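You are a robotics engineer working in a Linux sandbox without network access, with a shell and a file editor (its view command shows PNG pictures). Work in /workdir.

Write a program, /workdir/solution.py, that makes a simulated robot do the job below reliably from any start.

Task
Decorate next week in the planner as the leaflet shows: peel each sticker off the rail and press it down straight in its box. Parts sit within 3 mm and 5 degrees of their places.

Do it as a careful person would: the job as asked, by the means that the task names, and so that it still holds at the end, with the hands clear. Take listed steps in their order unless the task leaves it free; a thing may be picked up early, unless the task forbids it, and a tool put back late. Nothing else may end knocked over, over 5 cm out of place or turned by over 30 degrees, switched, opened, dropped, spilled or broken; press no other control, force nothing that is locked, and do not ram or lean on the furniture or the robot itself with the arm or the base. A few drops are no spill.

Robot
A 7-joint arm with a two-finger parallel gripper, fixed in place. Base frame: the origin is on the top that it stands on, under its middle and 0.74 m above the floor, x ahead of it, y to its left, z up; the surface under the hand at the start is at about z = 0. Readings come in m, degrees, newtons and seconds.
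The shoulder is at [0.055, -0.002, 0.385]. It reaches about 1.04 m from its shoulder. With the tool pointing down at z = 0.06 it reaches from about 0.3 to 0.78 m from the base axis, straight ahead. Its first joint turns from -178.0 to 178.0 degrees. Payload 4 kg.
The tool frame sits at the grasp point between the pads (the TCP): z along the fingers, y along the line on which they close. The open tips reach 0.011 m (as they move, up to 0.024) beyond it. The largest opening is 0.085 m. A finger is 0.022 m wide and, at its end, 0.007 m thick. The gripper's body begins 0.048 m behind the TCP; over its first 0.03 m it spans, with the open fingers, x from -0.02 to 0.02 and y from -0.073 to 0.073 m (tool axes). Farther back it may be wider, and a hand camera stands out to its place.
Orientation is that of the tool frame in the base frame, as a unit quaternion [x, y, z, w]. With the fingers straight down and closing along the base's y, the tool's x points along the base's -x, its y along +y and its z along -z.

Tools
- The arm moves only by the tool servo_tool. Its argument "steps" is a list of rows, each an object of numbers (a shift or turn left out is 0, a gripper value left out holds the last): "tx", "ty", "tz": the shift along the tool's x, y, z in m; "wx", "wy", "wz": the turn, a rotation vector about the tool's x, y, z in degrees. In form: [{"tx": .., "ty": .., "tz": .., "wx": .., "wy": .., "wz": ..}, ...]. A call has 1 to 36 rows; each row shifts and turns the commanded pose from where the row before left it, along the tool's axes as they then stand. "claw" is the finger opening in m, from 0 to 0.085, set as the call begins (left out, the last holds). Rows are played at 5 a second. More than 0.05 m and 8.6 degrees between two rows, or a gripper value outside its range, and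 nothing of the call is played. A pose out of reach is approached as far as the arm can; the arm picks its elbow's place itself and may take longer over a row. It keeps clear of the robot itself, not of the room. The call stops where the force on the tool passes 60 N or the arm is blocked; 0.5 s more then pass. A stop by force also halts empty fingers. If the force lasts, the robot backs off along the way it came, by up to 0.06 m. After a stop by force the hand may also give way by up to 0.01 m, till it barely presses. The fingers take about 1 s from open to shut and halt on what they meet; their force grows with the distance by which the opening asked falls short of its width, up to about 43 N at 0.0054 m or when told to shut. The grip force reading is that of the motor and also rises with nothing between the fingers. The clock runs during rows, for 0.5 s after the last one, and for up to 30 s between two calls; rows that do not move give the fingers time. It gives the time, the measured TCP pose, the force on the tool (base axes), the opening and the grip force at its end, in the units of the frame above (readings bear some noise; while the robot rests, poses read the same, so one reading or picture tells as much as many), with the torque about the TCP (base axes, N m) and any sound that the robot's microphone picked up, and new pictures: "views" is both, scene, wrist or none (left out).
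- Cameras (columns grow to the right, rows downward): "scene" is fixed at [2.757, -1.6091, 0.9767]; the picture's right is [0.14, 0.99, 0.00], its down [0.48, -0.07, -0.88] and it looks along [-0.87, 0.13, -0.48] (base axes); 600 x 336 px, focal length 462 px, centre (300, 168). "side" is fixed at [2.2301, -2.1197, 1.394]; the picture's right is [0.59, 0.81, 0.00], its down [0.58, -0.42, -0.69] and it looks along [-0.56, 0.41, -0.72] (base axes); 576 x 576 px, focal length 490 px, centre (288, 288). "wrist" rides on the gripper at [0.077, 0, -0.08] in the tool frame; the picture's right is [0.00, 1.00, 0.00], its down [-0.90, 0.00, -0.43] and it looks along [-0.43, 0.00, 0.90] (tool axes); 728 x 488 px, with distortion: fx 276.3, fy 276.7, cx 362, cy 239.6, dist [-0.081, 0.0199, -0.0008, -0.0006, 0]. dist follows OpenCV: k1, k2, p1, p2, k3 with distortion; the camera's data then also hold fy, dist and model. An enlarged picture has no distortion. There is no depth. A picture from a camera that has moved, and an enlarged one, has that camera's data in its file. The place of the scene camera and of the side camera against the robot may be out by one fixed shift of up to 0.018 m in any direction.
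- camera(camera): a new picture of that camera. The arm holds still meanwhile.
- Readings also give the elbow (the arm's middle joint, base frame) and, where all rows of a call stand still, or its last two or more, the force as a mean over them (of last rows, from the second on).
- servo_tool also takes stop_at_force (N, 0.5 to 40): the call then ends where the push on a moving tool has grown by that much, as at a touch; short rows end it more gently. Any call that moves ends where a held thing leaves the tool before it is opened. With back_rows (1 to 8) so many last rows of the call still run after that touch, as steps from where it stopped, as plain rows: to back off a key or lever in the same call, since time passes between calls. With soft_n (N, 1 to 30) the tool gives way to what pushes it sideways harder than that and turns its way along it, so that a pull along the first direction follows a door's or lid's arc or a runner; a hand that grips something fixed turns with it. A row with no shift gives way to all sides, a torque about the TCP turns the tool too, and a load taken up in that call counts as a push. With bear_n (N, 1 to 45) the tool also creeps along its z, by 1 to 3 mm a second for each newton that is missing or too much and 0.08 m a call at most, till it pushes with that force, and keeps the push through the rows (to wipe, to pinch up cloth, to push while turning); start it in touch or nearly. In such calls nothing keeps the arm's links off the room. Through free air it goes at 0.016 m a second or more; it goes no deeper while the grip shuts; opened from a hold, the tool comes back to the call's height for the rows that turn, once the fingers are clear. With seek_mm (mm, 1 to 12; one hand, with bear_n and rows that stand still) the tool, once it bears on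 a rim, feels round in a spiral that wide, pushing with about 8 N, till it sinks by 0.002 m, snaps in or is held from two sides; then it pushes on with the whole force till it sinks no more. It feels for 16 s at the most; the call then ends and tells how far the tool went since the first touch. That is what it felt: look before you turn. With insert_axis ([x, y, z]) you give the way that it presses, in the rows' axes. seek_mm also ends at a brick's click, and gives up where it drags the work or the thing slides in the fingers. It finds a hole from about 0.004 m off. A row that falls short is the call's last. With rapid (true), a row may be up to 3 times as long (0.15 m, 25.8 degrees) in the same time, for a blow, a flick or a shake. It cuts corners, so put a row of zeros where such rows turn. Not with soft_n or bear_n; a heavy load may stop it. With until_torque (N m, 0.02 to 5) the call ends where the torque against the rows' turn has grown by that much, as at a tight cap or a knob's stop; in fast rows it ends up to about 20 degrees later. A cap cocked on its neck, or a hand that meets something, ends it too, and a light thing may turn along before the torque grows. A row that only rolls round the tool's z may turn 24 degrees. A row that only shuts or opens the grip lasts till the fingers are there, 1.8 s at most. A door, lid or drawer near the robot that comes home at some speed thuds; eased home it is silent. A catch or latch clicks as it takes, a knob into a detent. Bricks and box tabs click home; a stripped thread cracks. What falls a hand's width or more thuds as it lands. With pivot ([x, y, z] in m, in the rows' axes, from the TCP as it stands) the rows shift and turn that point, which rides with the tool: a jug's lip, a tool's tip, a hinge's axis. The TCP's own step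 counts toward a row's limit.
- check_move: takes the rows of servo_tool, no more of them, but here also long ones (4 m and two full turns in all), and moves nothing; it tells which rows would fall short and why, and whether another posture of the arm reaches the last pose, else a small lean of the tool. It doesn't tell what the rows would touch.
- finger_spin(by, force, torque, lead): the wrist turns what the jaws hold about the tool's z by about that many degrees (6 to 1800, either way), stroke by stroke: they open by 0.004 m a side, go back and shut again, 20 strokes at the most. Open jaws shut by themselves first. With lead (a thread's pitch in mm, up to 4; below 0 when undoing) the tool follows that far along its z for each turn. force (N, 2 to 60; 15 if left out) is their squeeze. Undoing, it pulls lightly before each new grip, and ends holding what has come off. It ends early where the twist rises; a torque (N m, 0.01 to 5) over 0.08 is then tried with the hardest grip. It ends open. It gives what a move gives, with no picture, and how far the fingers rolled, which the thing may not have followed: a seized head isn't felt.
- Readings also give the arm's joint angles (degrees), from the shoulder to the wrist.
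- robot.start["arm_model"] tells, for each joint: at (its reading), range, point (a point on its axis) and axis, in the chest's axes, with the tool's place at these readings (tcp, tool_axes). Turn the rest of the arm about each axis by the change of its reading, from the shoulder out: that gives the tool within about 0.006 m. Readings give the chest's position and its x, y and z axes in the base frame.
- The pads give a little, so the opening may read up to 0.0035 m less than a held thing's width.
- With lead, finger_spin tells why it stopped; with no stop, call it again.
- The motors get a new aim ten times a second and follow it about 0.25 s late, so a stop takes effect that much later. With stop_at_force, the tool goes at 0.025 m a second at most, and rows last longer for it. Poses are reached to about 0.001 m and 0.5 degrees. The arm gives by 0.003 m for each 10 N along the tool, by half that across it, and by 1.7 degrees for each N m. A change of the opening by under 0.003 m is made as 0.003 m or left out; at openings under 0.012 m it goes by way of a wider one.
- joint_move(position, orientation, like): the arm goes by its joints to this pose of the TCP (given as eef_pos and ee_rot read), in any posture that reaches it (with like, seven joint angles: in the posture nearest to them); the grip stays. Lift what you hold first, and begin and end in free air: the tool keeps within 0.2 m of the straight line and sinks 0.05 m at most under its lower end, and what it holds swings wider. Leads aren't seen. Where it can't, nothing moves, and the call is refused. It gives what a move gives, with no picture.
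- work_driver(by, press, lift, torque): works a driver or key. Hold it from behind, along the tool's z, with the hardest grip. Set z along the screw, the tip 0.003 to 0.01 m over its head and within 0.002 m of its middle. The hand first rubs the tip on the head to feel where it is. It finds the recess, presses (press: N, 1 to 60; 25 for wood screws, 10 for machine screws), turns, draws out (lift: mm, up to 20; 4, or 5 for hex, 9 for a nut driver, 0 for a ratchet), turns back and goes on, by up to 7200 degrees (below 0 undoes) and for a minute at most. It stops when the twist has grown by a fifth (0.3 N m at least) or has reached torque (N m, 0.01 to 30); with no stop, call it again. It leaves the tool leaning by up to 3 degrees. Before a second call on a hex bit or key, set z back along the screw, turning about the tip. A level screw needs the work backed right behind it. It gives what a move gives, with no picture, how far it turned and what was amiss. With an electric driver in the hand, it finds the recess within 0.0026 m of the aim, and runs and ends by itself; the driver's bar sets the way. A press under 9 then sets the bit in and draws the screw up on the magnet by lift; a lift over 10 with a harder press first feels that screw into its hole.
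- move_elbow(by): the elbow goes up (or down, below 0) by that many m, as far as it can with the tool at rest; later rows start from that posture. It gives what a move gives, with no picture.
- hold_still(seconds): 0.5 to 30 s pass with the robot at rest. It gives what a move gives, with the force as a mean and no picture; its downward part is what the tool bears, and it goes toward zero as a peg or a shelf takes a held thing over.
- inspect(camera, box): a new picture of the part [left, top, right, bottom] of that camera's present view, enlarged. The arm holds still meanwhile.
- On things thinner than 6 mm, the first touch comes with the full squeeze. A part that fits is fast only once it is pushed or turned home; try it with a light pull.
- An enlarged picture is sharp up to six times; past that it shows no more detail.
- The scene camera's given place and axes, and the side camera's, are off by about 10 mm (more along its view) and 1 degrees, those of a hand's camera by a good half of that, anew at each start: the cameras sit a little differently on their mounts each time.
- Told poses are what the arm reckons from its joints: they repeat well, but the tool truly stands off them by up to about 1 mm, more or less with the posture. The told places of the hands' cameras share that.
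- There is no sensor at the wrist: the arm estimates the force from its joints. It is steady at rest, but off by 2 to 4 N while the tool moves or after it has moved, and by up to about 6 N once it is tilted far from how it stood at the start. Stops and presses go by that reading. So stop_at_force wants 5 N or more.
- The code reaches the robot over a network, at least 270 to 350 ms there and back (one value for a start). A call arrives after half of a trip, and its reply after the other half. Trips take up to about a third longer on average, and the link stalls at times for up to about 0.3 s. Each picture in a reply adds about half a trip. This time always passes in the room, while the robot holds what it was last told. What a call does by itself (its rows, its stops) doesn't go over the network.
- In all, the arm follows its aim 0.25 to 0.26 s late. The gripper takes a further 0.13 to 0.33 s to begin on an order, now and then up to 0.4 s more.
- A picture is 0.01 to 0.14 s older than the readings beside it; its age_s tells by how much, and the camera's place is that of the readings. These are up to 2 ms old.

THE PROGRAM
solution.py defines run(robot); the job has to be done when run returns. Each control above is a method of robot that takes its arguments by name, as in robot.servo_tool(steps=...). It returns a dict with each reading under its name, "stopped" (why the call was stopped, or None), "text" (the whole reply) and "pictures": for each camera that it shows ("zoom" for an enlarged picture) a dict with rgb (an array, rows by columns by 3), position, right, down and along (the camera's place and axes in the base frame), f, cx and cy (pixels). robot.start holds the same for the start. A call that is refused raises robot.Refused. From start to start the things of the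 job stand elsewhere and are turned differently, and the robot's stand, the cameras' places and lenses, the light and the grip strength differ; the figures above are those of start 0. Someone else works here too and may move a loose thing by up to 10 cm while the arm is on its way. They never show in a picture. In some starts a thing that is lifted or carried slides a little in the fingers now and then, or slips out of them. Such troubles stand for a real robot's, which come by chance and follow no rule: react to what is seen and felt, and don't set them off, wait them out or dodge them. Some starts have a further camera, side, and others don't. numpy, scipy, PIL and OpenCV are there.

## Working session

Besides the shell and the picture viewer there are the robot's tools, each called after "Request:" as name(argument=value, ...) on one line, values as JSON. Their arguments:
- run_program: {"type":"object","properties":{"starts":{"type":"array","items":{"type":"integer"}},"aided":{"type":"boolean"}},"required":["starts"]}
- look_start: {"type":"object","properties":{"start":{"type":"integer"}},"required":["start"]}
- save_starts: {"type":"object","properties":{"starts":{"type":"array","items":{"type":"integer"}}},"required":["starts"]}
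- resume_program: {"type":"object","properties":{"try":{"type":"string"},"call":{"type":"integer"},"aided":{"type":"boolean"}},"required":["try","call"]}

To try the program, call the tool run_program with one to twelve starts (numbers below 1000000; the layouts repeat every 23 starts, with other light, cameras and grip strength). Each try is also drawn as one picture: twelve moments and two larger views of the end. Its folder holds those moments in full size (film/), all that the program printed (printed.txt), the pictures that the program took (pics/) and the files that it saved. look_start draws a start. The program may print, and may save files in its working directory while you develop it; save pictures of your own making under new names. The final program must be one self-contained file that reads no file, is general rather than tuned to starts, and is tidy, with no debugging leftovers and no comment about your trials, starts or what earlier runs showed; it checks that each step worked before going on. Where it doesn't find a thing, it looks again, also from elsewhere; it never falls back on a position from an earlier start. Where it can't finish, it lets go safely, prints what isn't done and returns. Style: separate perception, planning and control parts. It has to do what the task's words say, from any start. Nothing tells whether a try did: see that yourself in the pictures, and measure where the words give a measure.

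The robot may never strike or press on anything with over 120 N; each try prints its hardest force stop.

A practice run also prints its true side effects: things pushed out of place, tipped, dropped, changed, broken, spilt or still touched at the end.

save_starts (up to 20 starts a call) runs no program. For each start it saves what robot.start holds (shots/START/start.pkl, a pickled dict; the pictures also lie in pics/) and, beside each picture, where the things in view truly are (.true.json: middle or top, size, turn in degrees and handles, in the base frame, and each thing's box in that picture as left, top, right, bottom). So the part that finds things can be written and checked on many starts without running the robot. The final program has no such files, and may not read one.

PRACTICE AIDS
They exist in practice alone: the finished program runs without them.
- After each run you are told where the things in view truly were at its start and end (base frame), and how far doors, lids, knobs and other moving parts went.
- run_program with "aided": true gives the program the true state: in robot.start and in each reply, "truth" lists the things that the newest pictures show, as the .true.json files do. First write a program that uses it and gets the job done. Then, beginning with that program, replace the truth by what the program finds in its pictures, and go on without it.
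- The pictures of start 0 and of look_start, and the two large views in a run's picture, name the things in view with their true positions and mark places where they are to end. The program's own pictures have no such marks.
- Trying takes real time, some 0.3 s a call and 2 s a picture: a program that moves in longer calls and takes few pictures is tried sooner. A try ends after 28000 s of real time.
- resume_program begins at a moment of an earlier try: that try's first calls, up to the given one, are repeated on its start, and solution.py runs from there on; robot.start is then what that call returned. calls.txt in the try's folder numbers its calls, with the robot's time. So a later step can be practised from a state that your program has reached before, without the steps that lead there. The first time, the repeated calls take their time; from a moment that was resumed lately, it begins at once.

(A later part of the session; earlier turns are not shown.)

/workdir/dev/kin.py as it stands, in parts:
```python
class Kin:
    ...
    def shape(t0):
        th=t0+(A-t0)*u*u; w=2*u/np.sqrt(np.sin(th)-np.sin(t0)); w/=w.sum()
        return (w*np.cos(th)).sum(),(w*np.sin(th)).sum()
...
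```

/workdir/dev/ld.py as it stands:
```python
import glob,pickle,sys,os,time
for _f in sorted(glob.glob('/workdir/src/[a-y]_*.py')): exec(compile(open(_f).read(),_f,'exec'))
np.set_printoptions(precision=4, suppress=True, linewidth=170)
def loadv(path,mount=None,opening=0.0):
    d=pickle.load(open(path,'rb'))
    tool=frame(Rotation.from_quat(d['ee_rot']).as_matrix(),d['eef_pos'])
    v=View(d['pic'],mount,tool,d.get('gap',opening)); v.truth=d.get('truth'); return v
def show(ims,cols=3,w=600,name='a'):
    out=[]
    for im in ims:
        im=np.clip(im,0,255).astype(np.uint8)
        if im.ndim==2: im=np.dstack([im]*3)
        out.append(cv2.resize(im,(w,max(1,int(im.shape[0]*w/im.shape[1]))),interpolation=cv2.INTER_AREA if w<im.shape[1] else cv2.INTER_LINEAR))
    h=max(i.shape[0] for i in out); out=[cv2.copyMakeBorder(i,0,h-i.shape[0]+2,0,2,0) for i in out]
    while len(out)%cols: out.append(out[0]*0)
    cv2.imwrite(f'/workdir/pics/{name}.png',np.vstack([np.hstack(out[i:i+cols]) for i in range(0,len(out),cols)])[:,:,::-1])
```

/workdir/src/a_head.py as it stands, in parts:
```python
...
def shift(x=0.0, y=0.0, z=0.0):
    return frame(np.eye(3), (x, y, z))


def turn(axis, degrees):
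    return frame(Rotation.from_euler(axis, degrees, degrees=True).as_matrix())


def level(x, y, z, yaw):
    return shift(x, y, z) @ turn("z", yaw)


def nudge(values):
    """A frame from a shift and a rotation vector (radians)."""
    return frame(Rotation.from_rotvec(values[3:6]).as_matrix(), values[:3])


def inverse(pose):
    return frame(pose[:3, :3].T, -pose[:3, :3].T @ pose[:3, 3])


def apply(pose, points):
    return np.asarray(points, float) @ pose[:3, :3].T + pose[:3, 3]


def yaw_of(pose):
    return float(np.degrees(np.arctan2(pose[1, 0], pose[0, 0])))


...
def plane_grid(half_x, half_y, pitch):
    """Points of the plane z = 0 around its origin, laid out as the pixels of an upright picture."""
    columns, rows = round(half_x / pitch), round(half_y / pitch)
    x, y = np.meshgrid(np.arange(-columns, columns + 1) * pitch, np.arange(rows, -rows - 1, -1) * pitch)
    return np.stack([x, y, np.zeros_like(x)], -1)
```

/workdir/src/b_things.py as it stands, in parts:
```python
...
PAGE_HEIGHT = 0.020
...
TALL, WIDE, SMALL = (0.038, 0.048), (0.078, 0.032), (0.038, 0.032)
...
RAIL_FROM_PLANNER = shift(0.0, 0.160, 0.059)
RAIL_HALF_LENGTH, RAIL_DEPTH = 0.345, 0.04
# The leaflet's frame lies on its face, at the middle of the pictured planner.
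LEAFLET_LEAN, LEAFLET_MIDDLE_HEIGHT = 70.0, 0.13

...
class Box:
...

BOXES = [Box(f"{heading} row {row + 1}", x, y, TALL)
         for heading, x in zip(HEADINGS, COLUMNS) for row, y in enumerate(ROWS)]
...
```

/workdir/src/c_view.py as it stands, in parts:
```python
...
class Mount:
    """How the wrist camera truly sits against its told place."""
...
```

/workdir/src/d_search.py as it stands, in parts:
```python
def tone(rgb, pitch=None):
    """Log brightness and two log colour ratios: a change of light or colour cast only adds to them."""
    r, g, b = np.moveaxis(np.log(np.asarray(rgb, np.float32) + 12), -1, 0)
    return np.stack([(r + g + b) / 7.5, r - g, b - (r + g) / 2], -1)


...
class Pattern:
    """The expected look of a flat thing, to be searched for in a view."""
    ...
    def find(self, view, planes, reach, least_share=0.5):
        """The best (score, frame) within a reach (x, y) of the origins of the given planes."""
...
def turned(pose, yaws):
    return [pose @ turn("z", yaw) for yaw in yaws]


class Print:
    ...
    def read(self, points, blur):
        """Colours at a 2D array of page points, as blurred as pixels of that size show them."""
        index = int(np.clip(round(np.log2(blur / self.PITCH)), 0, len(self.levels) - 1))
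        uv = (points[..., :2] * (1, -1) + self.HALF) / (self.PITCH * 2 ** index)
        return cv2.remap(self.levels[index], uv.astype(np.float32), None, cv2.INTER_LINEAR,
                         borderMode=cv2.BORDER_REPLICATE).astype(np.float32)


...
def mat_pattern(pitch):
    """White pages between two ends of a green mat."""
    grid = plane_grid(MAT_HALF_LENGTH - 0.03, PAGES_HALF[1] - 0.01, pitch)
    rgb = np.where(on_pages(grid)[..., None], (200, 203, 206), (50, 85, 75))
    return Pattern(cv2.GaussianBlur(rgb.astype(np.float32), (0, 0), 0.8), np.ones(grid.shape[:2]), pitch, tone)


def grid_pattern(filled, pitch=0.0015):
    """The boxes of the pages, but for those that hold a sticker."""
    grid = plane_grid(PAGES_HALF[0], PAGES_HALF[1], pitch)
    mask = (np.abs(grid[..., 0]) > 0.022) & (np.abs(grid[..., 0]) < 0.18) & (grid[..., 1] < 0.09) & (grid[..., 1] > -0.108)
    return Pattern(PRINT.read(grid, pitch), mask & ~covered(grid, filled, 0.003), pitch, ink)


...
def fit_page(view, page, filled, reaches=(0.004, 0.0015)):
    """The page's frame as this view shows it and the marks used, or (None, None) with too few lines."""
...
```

View /workdir/pics/a.png

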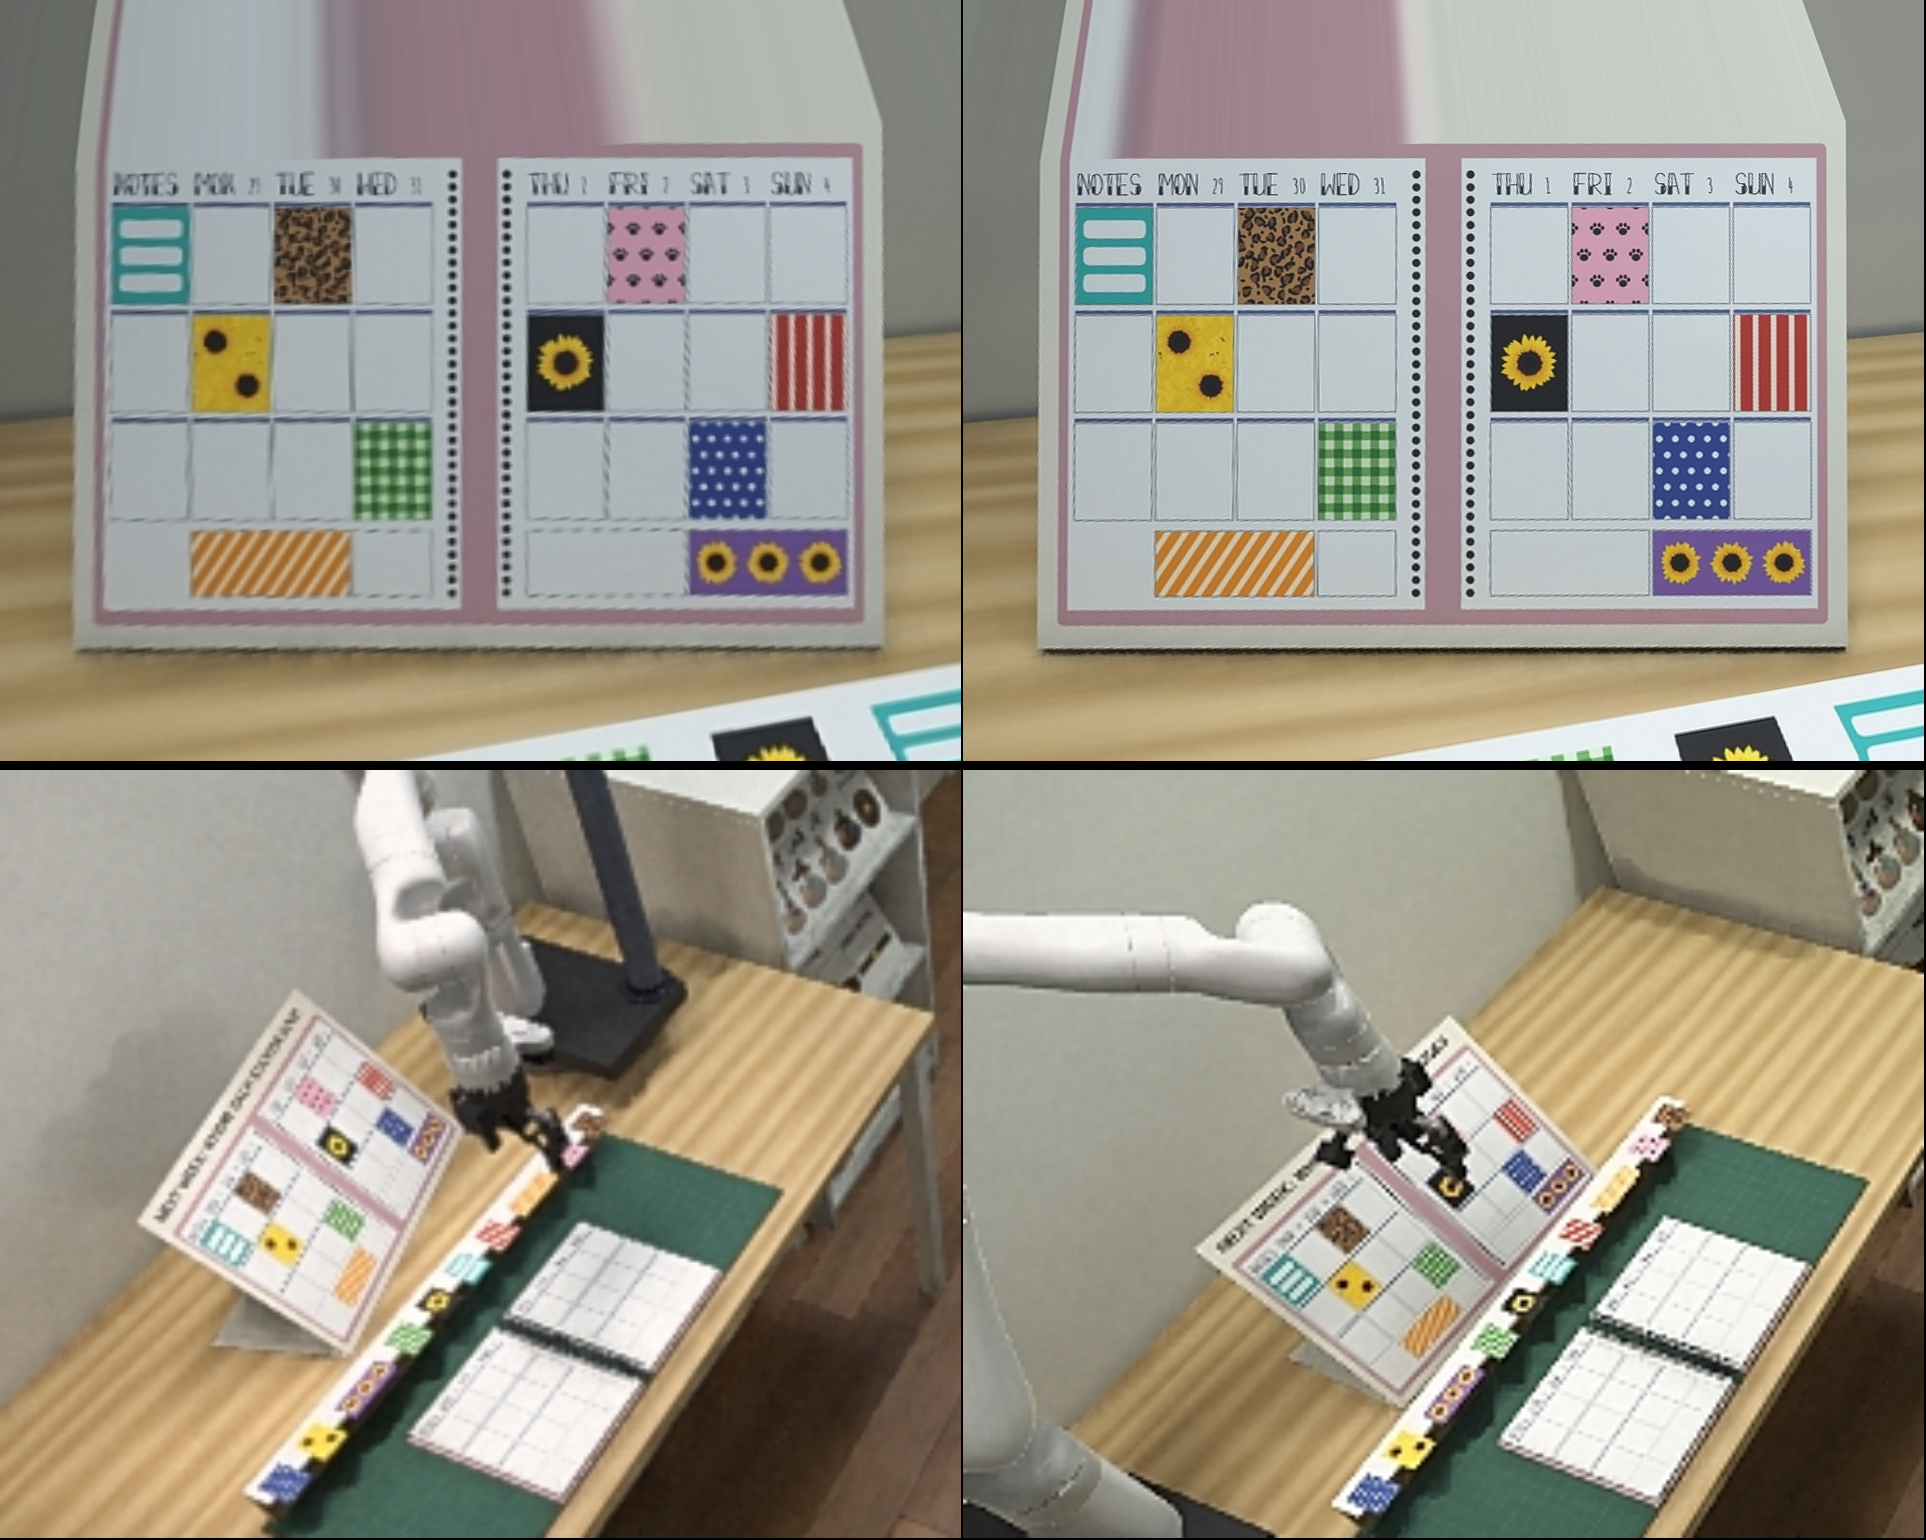

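```bash
cd /workdir/src && python - <<'E'
s=open('b_things.py').read()
s=s.replace("LEAFLET_LEAN, LEAFLET_MIDDLE_HEIGHT = 70.0, 0.13","LEAFLET_LEAN, LEAFLET_MIDDLE_HEIGHT, LEAFLET_SCALE = 60.0, 0.126, 1.037")
s=s.replace('''BOXES = [Box(''','''@dataclass(eq=False)
class Sticker:
    size: tuple
    place: np.ndarray  # where it sits on the rail, in the planner's frame
    look: np.ndarray  # its face, with white paper as the measure of brightness
    box: Box = None
    state: str = "on the rail"


BOXES = [Box(''')
open('b_things.py','w').write(s)
E
cat > e_find.py <<'E'


def guess_planner(view, around, reach):
    """(score, frame) of the likeliest planner on its mat; the frame may be half a turn out."""
    return mat_pattern(0.012).find(view, turned(shift(*around, PAGE_HEIGHT), range(0, 180, 6)), (reach, reach), 0.4)


def find_planner(view, guess, filled, reach=0.05, yaws=range(-6, 7)):
    """The planner's frame near a guess, with the marks that show it, or (None, None)."""
    score, page = grid_pattern(filled).find(view, turned(guess, yaws), (reach, reach), 0.2)
    return fit_page(view, page, filled) if score > 0.55 else (None, None)


def calibrate(all_marks, page):
    """The mount's error and the planner's frame that best explain several views, and the misfit in metres."""
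    def unpack(values):
        own = [nudge(part) for part in values[10:].reshape(-1, 6)]
        return nudge(values[:6]), level(*values[6:10]), own

    def misfit(values):
        error, planner, own = unpack(values)
        misses = [marks.misses(planner @ drift, error) / marks.spread for marks, drift in zip(all_marks, own)]
        drifts = values[10:].reshape(-1, 6) / ([0.0004] * 3 + [0.001] * 3)
        priors = [values[:6] / ([0.005] * 3 + [0.01] * 3), [(values[8] - PAGE_HEIGHT) / 0.0006], drifts.ravel()]
        return np.concatenate(misses + priors)

    start = np.r_[np.zeros(6), page[:2, 3], PAGE_HEIGHT, yaw_of(page), np.zeros(6 * len(all_marks))]
    scale = np.where(np.arange(len(start)) == 9, 0.1, 0.001)
    fit = least_squares(misfit, least_squares(misfit, start, x_scale=scale).x, x_scale=scale, loss="soft_l1")
    return fit.x[:6], unpack(fit.x)[1], float(np.abs(fit.x[10:].reshape(-1, 6)[:, :3]).max())


LOOK_PITCH, LOOK_WHITE = 0.00025, 200.0


def read_face(view, place, size, white):
    """A sticker's face in the view, scaled so that the given white reads as LOOK_WHITE."""
    rgb, shown = view.read(apply(place, plane_grid(size[0] / 2, size[1] / 2, LOOK_PITCH)))
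    return rgb * (LOOK_WHITE / white), bool(shown.all())


def rail_white(view, place, rail):
    """The colour of the bare rail behind a sticker."""
    x = (inverse(rail) @ place)[0, 3]
    rgb, _ = view.read(apply(rail @ shift(x, RAIL_DEPTH - 0.006), plane_grid(0.015, 0.001, 0.001)))
    return np.maximum(np.median(rgb, (0, 1)), 1)


def fit_outline(view, guess, size, reach):
    """The frame near a guess at which a rectangle of this size lies best on colour edges."""
    def best(planes, reach, pitch):
        w, h = round(size[0] / 2 / pitch), round(size[1] / 2 / pitch)
        upright, across = np.zeros((2, 2 * h + 1, 2 * w + 1), np.float32)
        upright[:, [0, -1]], across[[0, -1]] = 1, 1
        grid, found = plane_grid(size[0] / 2 + reach, size[1] / 2 + reach, pitch), []
        for plane in planes:
            rgb, shown = view.read(apply(plane, grid))
            rise, run = (np.sqrt(np.linalg.norm(part, axis=-1)) * shown
                         for part in np.gradient(cv2.GaussianBlur(tone(rgb), (0, 0), 1.0), axis=(0, 1)))
            scores = (cv2.matchTemplate(run.astype(np.float32), upright, cv2.TM_CCORR)
                      + cv2.matchTemplate(rise.astype(np.float32), across, cv2.TM_CCORR))
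            row, column = np.unravel_index(np.argmax(scores), scores.shape)
            x, y = column - (scores.shape[1] - 1) / 2, (scores.shape[0] - 1) / 2 - row
            found.append((scores[row, column], plane @ shift(x * pitch, y * pitch)))
        return max(found, key=lambda item: item[0])[1]

    rough = best(turned(guess, np.arange(-6, 6.1, 1.5)), reach, 0.0005)
    return best(turned(rough, np.arange(-1.2, 1.3, 0.3)), 0.001, 0.0002)


def find_stickers(view, page):
    """The stickers on the part of the rail that the view shows, and that part as (from x, to x)."""
    rail = page @ RAIL_FROM_PLANNER
    strip = plane_grid(RAIL_HALF_LENGTH - 0.005, 0.002, 0.001)
    xs = strip[0, :, 0]
    front, front_shown = view.read(apply(rail @ shift(0, 0.010), strip))
    back, back_shown = view.read(apply(rail @ shift(0, RAIL_DEPTH - 0.006), strip))
    shown = (front_shown & back_shown & view.read(apply(rail @ shift(0, -0.022), strip))[1]).all(0)
    bare = cv2.blur(tone(back), (15, 5)).mean(0)
    taken = (np.linalg.norm(tone(front) - bare, axis=-1).mean(0) > 0.14) & shown
    taken = cv2.morphologyEx(np.pad(taken, 9).astype(np.uint8), cv2.MORPH_CLOSE, np.ones(9, np.uint8)).ravel()
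    stickers = []
    for first, last in np.flatnonzero(np.diff(taken)).reshape(-1, 2) - 8:
        size = min((TALL, WIDE), key=lambda size: abs(size[0] - (last - first) * 0.001))
        if abs(size[0] - (last - first) * 0.001) > 0.009 or not shown[max(first - 3, 0):last + 3].all():
            continue
        place = fit_outline(view, rail @ shift(xs[first:last].mean(), 0.003), size, 0.006)
        look, whole = read_face(view, place, size, rail_white(view, place, rail))
        if whole:
            stickers.append(Sticker(size, inverse(page) @ place, look))
    return stickers, xs[shown]


def colour_gap(a, b):
    """How unlike two faces are in colour and in coarse design."""
    def coarse(look):
        return tone(cv2.resize(look[8:-8, 8:-8], (3, 3), interpolation=cv2.INTER_AREA))

    return float(np.linalg.norm(coarse(a) - coarse(b), axis=-1).mean())


def leaflet_pattern(pitch):
    """The pictured planner's mauve cover around its two white pages."""
    fine = plane_grid(0.205, 0.135, pitch)
    points = fine / LEAFLET_SCALE
    x, y = np.abs(points[..., 0]), points[..., 1]
    rgb = np.full(fine.shape, (178, 178, 172), np.float32)
    rgb[(x < 0.1915) & (y > -0.122) & (y < 0.118)] = (160, 122, 138)
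    rgb[(x > 0.009) & (x < 0.187) & (y > -0.114) & (y < 0.111)] = (180, 186, 194)
    mask = (x < 0.02) | (x > 0.185) | (y > 0.088) | (y < -0.109)
    return Pattern(cv2.GaussianBlur(rgb, (0, 0), 0.6), mask, pitch, tone)


def find_leaflet(view, page):
    """The frame of the leaflet that stands behind the rail, or None."""
    def leaning(foot, yaws, depths):
        return [foot @ turn("z", yaw) @ shift(0, depth) @ turn("x", LEAFLET_LEAN) for yaw in yaws for depth in depths]

    behind = level(*apply(page, (0, 0.38, 0))[:2], LEAFLET_MIDDLE_HEIGHT, yaw_of(page))
    _, rough = leaflet_pattern(0.005).find(view, leaning(behind, range(-40, 41, 5), np.arange(-0.2, 0.23, 0.015)), (0.3, 0.01), 0.7)
    foot = level(*rough[:2, 3], LEAFLET_MIDDLE_HEIGHT, yaw_of(rough))
    score, face = leaflet_pattern(0.002).find(view, leaning(foot, np.arange(-6, 6.1, 1.5), np.arange(-0.018, 0.019, 0.004)), (0.016, 0.006), 0.7)
    return (face if score > 0.6 else None), score


def read_leaflet(view, face):
    """The faces that the leaflet shows, by box, or None if the view misses part of it."""
    face = face @ np.diag([LEAFLET_SCALE, LEAFLET_SCALE, 1, 1])
    looks = {}
    for box in BOXES:
        looks[box], whole = read_face(view, face @ box.place, box.size, LOOK_WHITE)
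        if not whole:
            return None
    means = {box: look[16:-16, 16:-16].mean((0, 1)) for box, look in looks.items()}
    usual = tone(np.median(list(means.values()), 0))
    empty = [box for box in BOXES if np.linalg.norm(tone(means[box]) - usual) < 0.2]
    if not empty:
        return None
    pictured = {}
    for box in BOXES:
        if box not in empty:
            nearest = sorted(empty, key=lambda other: np.hypot(other.x - box.x, other.y - box.y))[:3]
            pictured[box] = looks[box] * (LOOK_WHITE / np.mean([means[other] for other in nearest], 0))
    return pictured


def assign_boxes(stickers, pictured):
    """Give each sticker the box in which the leaflet shows it; return the boxes left without one."""
    boxes = list(pictured)
    gaps = np.array([[colour_gap(sticker.look, pictured[box]) if sticker.size == box.size else 9.0 for box in boxes]
                     for sticker in stickers]).reshape(len(stickers), len(boxes))
    for sticker in stickers:
        sticker.box = None
    for i, j in zip(*linear_sum_assignment(gaps)):
        if gaps[i, j] < 0.5:
            stickers[i].box = boxes[j]
    return [box for box in boxes if all(sticker.box != box for sticker in stickers)], gaps
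E
cd ../dev; cat > t13.py <<'E'
exec(open('ld.py').read())
m=Mount()
Pt=level(0.52,0.048,0.02,0)
V={n:loadv(f'../runs/017_start16/{n}.pkl',m) for n in ['v%d'%i for i in range(10)]}
mk=[]
for n in ('v6','v0','v4','v2'):
    P,k=find_planner(V[n],Pt@level(0.01,0.02,0,3),[]); mk.append(k)
t0=time.time();m.values,P,mis=calibrate(mk,P);print(m.values*1000,(P[:3,3]-Pt[:3,3])*1000,yaw_of(P),mis,time.time()-t0)
ims=[]
for n in ('v6','v3','v8','v9','v0'):
    t0=time.time();ss,xs=find_stickers(V[n],P)
    print(n,xs.min(),xs.max(),'%.1fs'%(time.time()-t0),' '.join('(%.1f %.1f %.1f)'%(s.place[0,3]*1000,s.place[1,3]*1000-42,yaw_of(s.place)) for s in ss))
    if n=='v6': S=ss
    ims.append(V[n].read(apply(P@RAIL_FROM_PLANNER@shift(0,0.01),plane_grid(0.36,0.04,0.0004)))[0])
for v in (V['v7'],loadv('../runs/005_start16/leaf.pkl',m,0.085),V['v6'],V['v5']):
    t0=time.time();F,sc=find_leaflet(v,P); print('leaf',sc,time.time()-t0,None if F is None else (F[:3,3],yaw_of(F)))
    if F is not None:
        pic=read_leaflet(v,F)
        if pic: 
            left,g=assign_boxes(S,pic);print([s.box.name for s in S],left);print(np.round(np.sort(g,1)[:,:2].T,2))
show(ims,1,1800)
E
python t13.py
```

```text
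[-1.6758  1.2708 -2.2851  2.3774  2.9528 -0.7027] [0.2809 0.1439 0.0689] -0.024274971604002684 0.0003714007970147736 0.04978513717651367
v6 -0.34 0.34 1.3s (-316.2 119.8 -0.3) (-255.5 118.8 -1.2) (-174.0 118.5 0.0) (-92.7 119.3 -0.9) (-32.0 120.4 0.3) (29.1 119.1 0.3) (89.4 119.1 2.1) (171.5 118.8 0.6) (252.8 120.2 -0.3) (313.8 120.5 -1.2)
v3 -0.098 0.302 0.6s (-31.7 120.0 0.0) (29.5 120.0 0.6) (89.0 120.0 0.3) (171.4 118.8 0.0) (253.3 120.2 -0.3)
v8 -0.34 0.055 0.7s (-316.5 119.7 -0.3) (-255.1 119.1 0.3) (-173.6 118.5 0.3) (-92.3 119.8 0.3) (-31.3 119.8 -0.3) (30.0 119.8 0.9)
v9 0.012 0.34 0.5s (88.8 119.7 0.3) (171.9 118.5 0.0) (253.0 119.8 0.0) (314.0 120.0 0.0)
v0 -0.164 0.14100000000000001 0.4s (-92.3 119.5 0.0) (-31.5 119.7 0.0) (29.7 119.8 0.3) (89.3 119.8 0.0)
leaf 0.31177598237991333 8.340697526931763 None
leaf 0.7635717988014221 8.166787147521973 (array([0.3949, 0.4356, 0.1277]), -11.524274971604006)
['SAT row 3', 'MON row 2', 'SAT-SUN strip', 'WED row 3', 'THU row 2', 'NOTES row 1', 'SUN row 2', 'MON-TUE strip', 'FRI row 1', 'TUE row 1'] []
[[0.07 0.08 0.08 0.03 0.08 0.02 0.08 0.05 0.03 0.02]
 [0.47 0.79 0.45 0.33 0.32 0.35 0.31 0.42 0.42 0.33]]
leaf 0.023883486166596413 8.713348150253296 None
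leaf -1.0 8.790449857711792 None
```

View /workdir/pics/a.png

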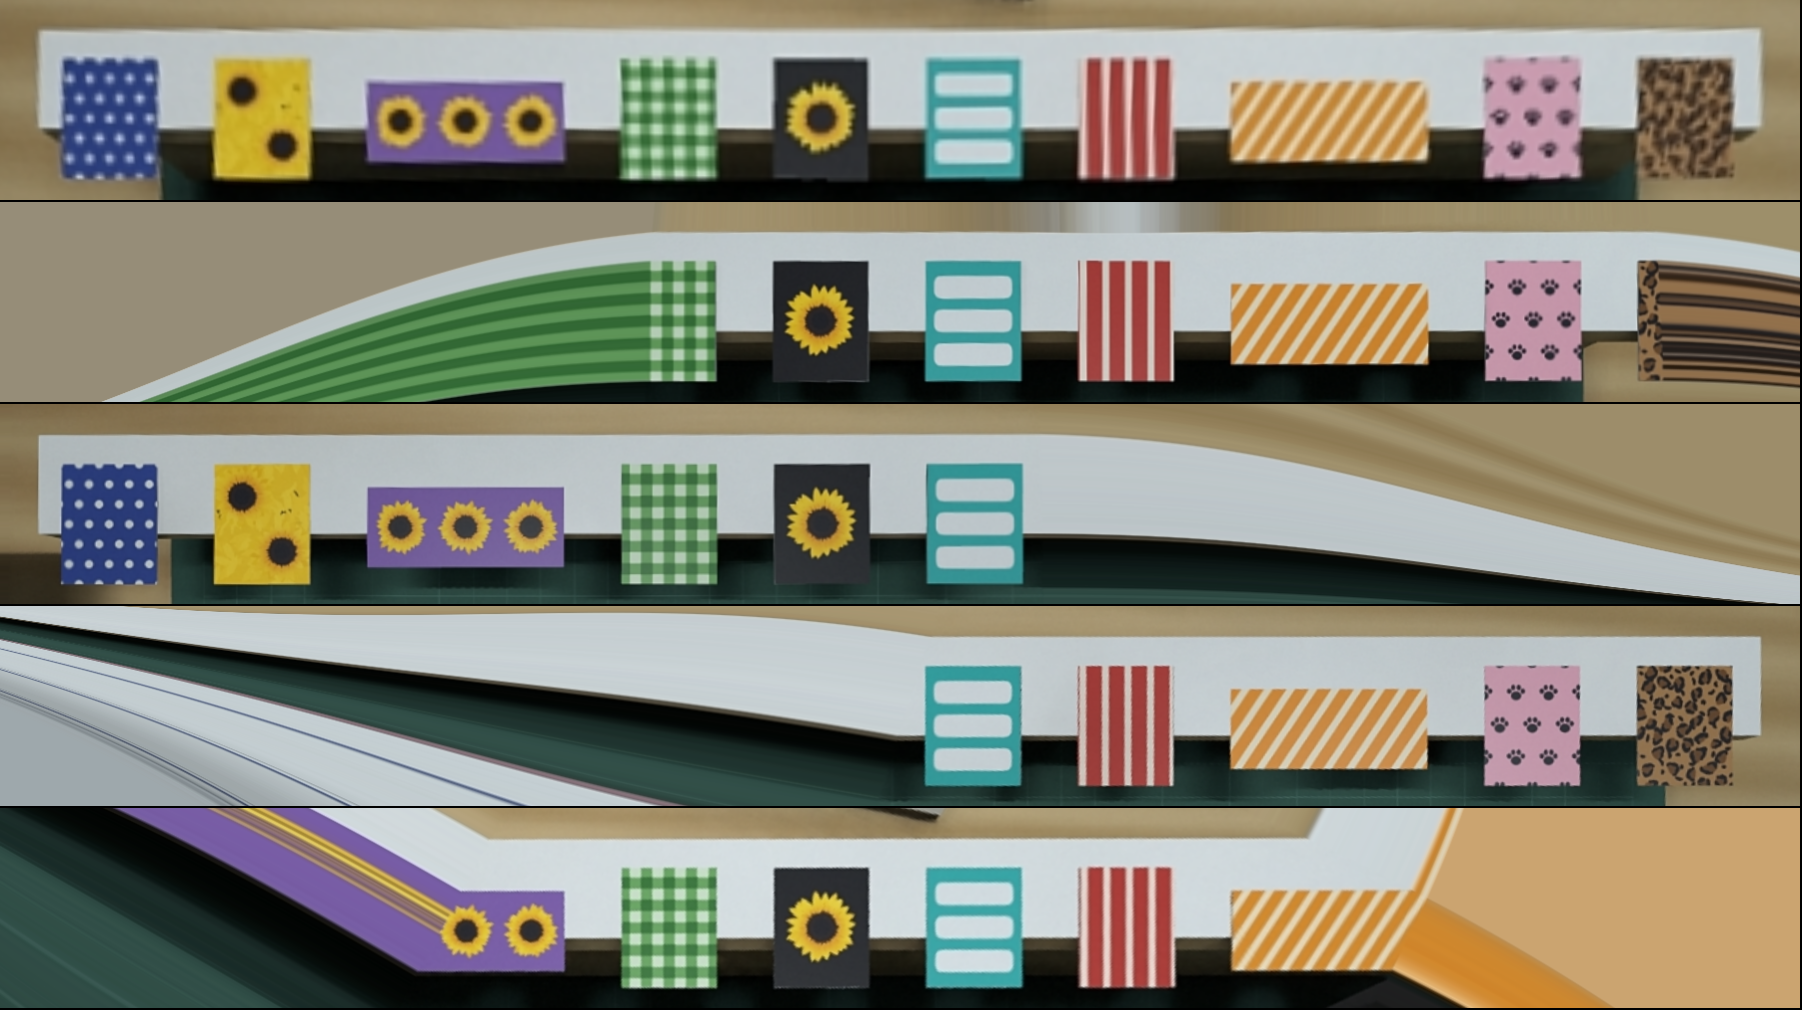

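```bash
cd /workdir/dev; cat > t14.py <<'E'
exec(open('ld.py').read())
m=Mount(); m.values[:]=np.array([-2.05,1.45,-1.95,3,3.07,-0.97])/1000
B=level(0.52,0.09,0,0)
d=pickle.load(open('../runs/005_start16/rail.pkl','rb')); print([ (t['name'][:6],t['centre'],t['size']) for t in d['truth']])
def edges(v,x,z,y0,y1):
    ys=np.arange(y0,y1,0.0001); pts=np.stack(np.broadcast_arrays(x+np.linspace(-0.004,0.004,9)[:,None],ys[None],z),-1)
    rgb,sh=v.read(apply(B,pts)); g=np.linalg.norm(np.gradient(cv2.GaussianBlur(rgb,(0,0),3).mean(0),axis=0),axis=-1)
    from scipy.signal import find_peaks
    return np.round(ys[find_peaks(g,prominence=0.7)[0]]*1000,1)
for n in ('v1','v2','v6','v5','v4','v0'):
    v=loadv(f'../runs/017_start16/{n}.pkl',m); print(n,'mat',edges(v,0.25 if n in('v2','v4','v5') else -0.25,0.009,-0.17,-0.15),'page',edges(v,0.15 if n in('v2','v4','v5') else -0.165,0.02,-0.165,-0.15),edges(v,0.178 if n in('v2','v4','v5') else -0.023,0.02,0.063,0.08))
for n in ('v8','v9','v3','v0','v4','v6'):
    v=loadv(f'../runs/017_start16/{n}.pkl',m); print(n,'rail',edges(v,0.06,0.079,0.11,0.17),'teal',edges(v,0.0294,0.079,0.09,0.102),edges(v,0.0294,0.079,0.141,0.15))
E
python t14.py
```

```text
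[('blue d', [0.204, 0.212, 0.079], [0.038, 0.048, 0.0]), ('yellow', [0.265, 0.212, 0.079], [0.038, 0.048, 0.0]), ('purple', [0.346, 0.21, 0.079], [0.078, 0.032, 0.0]), ('green ', [0.428, 0.212, 0.079], [0.038, 0.048, 0.0]), ('black ', [0.489, 0.212, 0.079], [0.038, 0.048, 0.0]), ('teal c', [0.55, 0.212, 0.079], [0.038, 0.048, 0.0]), ('red pi', [0.611, 0.212, 0.079], [0.038, 0.048, 0.0]), ('orange', [0.692, 0.21, 0.079], [0.078, 0.032, 0.0]), ('pink p', [0.773, 0.212, 0.079], [0.038, 0.048, 0.0]), ('brown ', [0.834, 0.212, 0.079], [0.038, 0.048, 0.0]), ('sticke', [0.52, 0.09, 0.04], [0.72, 0.32, 0.079]), ('open w', [0.52, 0.048, 0.024], [0.384, 0.232, 0.029]), ('layout', [0.4, 0.465, 0.133], [0.42, 0.193, 0.265])]
v1 mat [-161.5] page [-158.2 -156.8] [67.7 68.9]
v2 mat [-161.6] page [-158.  -156.5 -150.5] [69.1]
v6 mat [-160.9] page [-160.  -157.1] [68.  69.6]
v5 mat [-161.2] page [-159.3 -157.  -150.6] [69.5 71.8]
v4 mat [-160.7] page [-156.1 -150.4] [69.3 71.7]
v0 mat [-161.1] page [-156.5] [68.9 73.4]
v8 rail [114.3 116.1 155.9 164.9] teal [ 90.5  91.6  96.  101.5] [144.1]
v9 rail [114.  116.  155.7] teal [ 90.8  91.6  95.9 101.5] [143.9]
v3 rail [111.5 116.2 155.8] teal [ 96.  101.5] [144.3]
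v0 rail [110.8 115.6 155.4 160.9] teal [ 95.6 101.5] [143.8]
v4 rail [115.8 155.6 159.7 164.8 166.6] teal [ 96.  101.5] [144.1]
v6 rail [111.4 116.5 118.7 156.3] teal [ 96.9 101.1] [144.]
```

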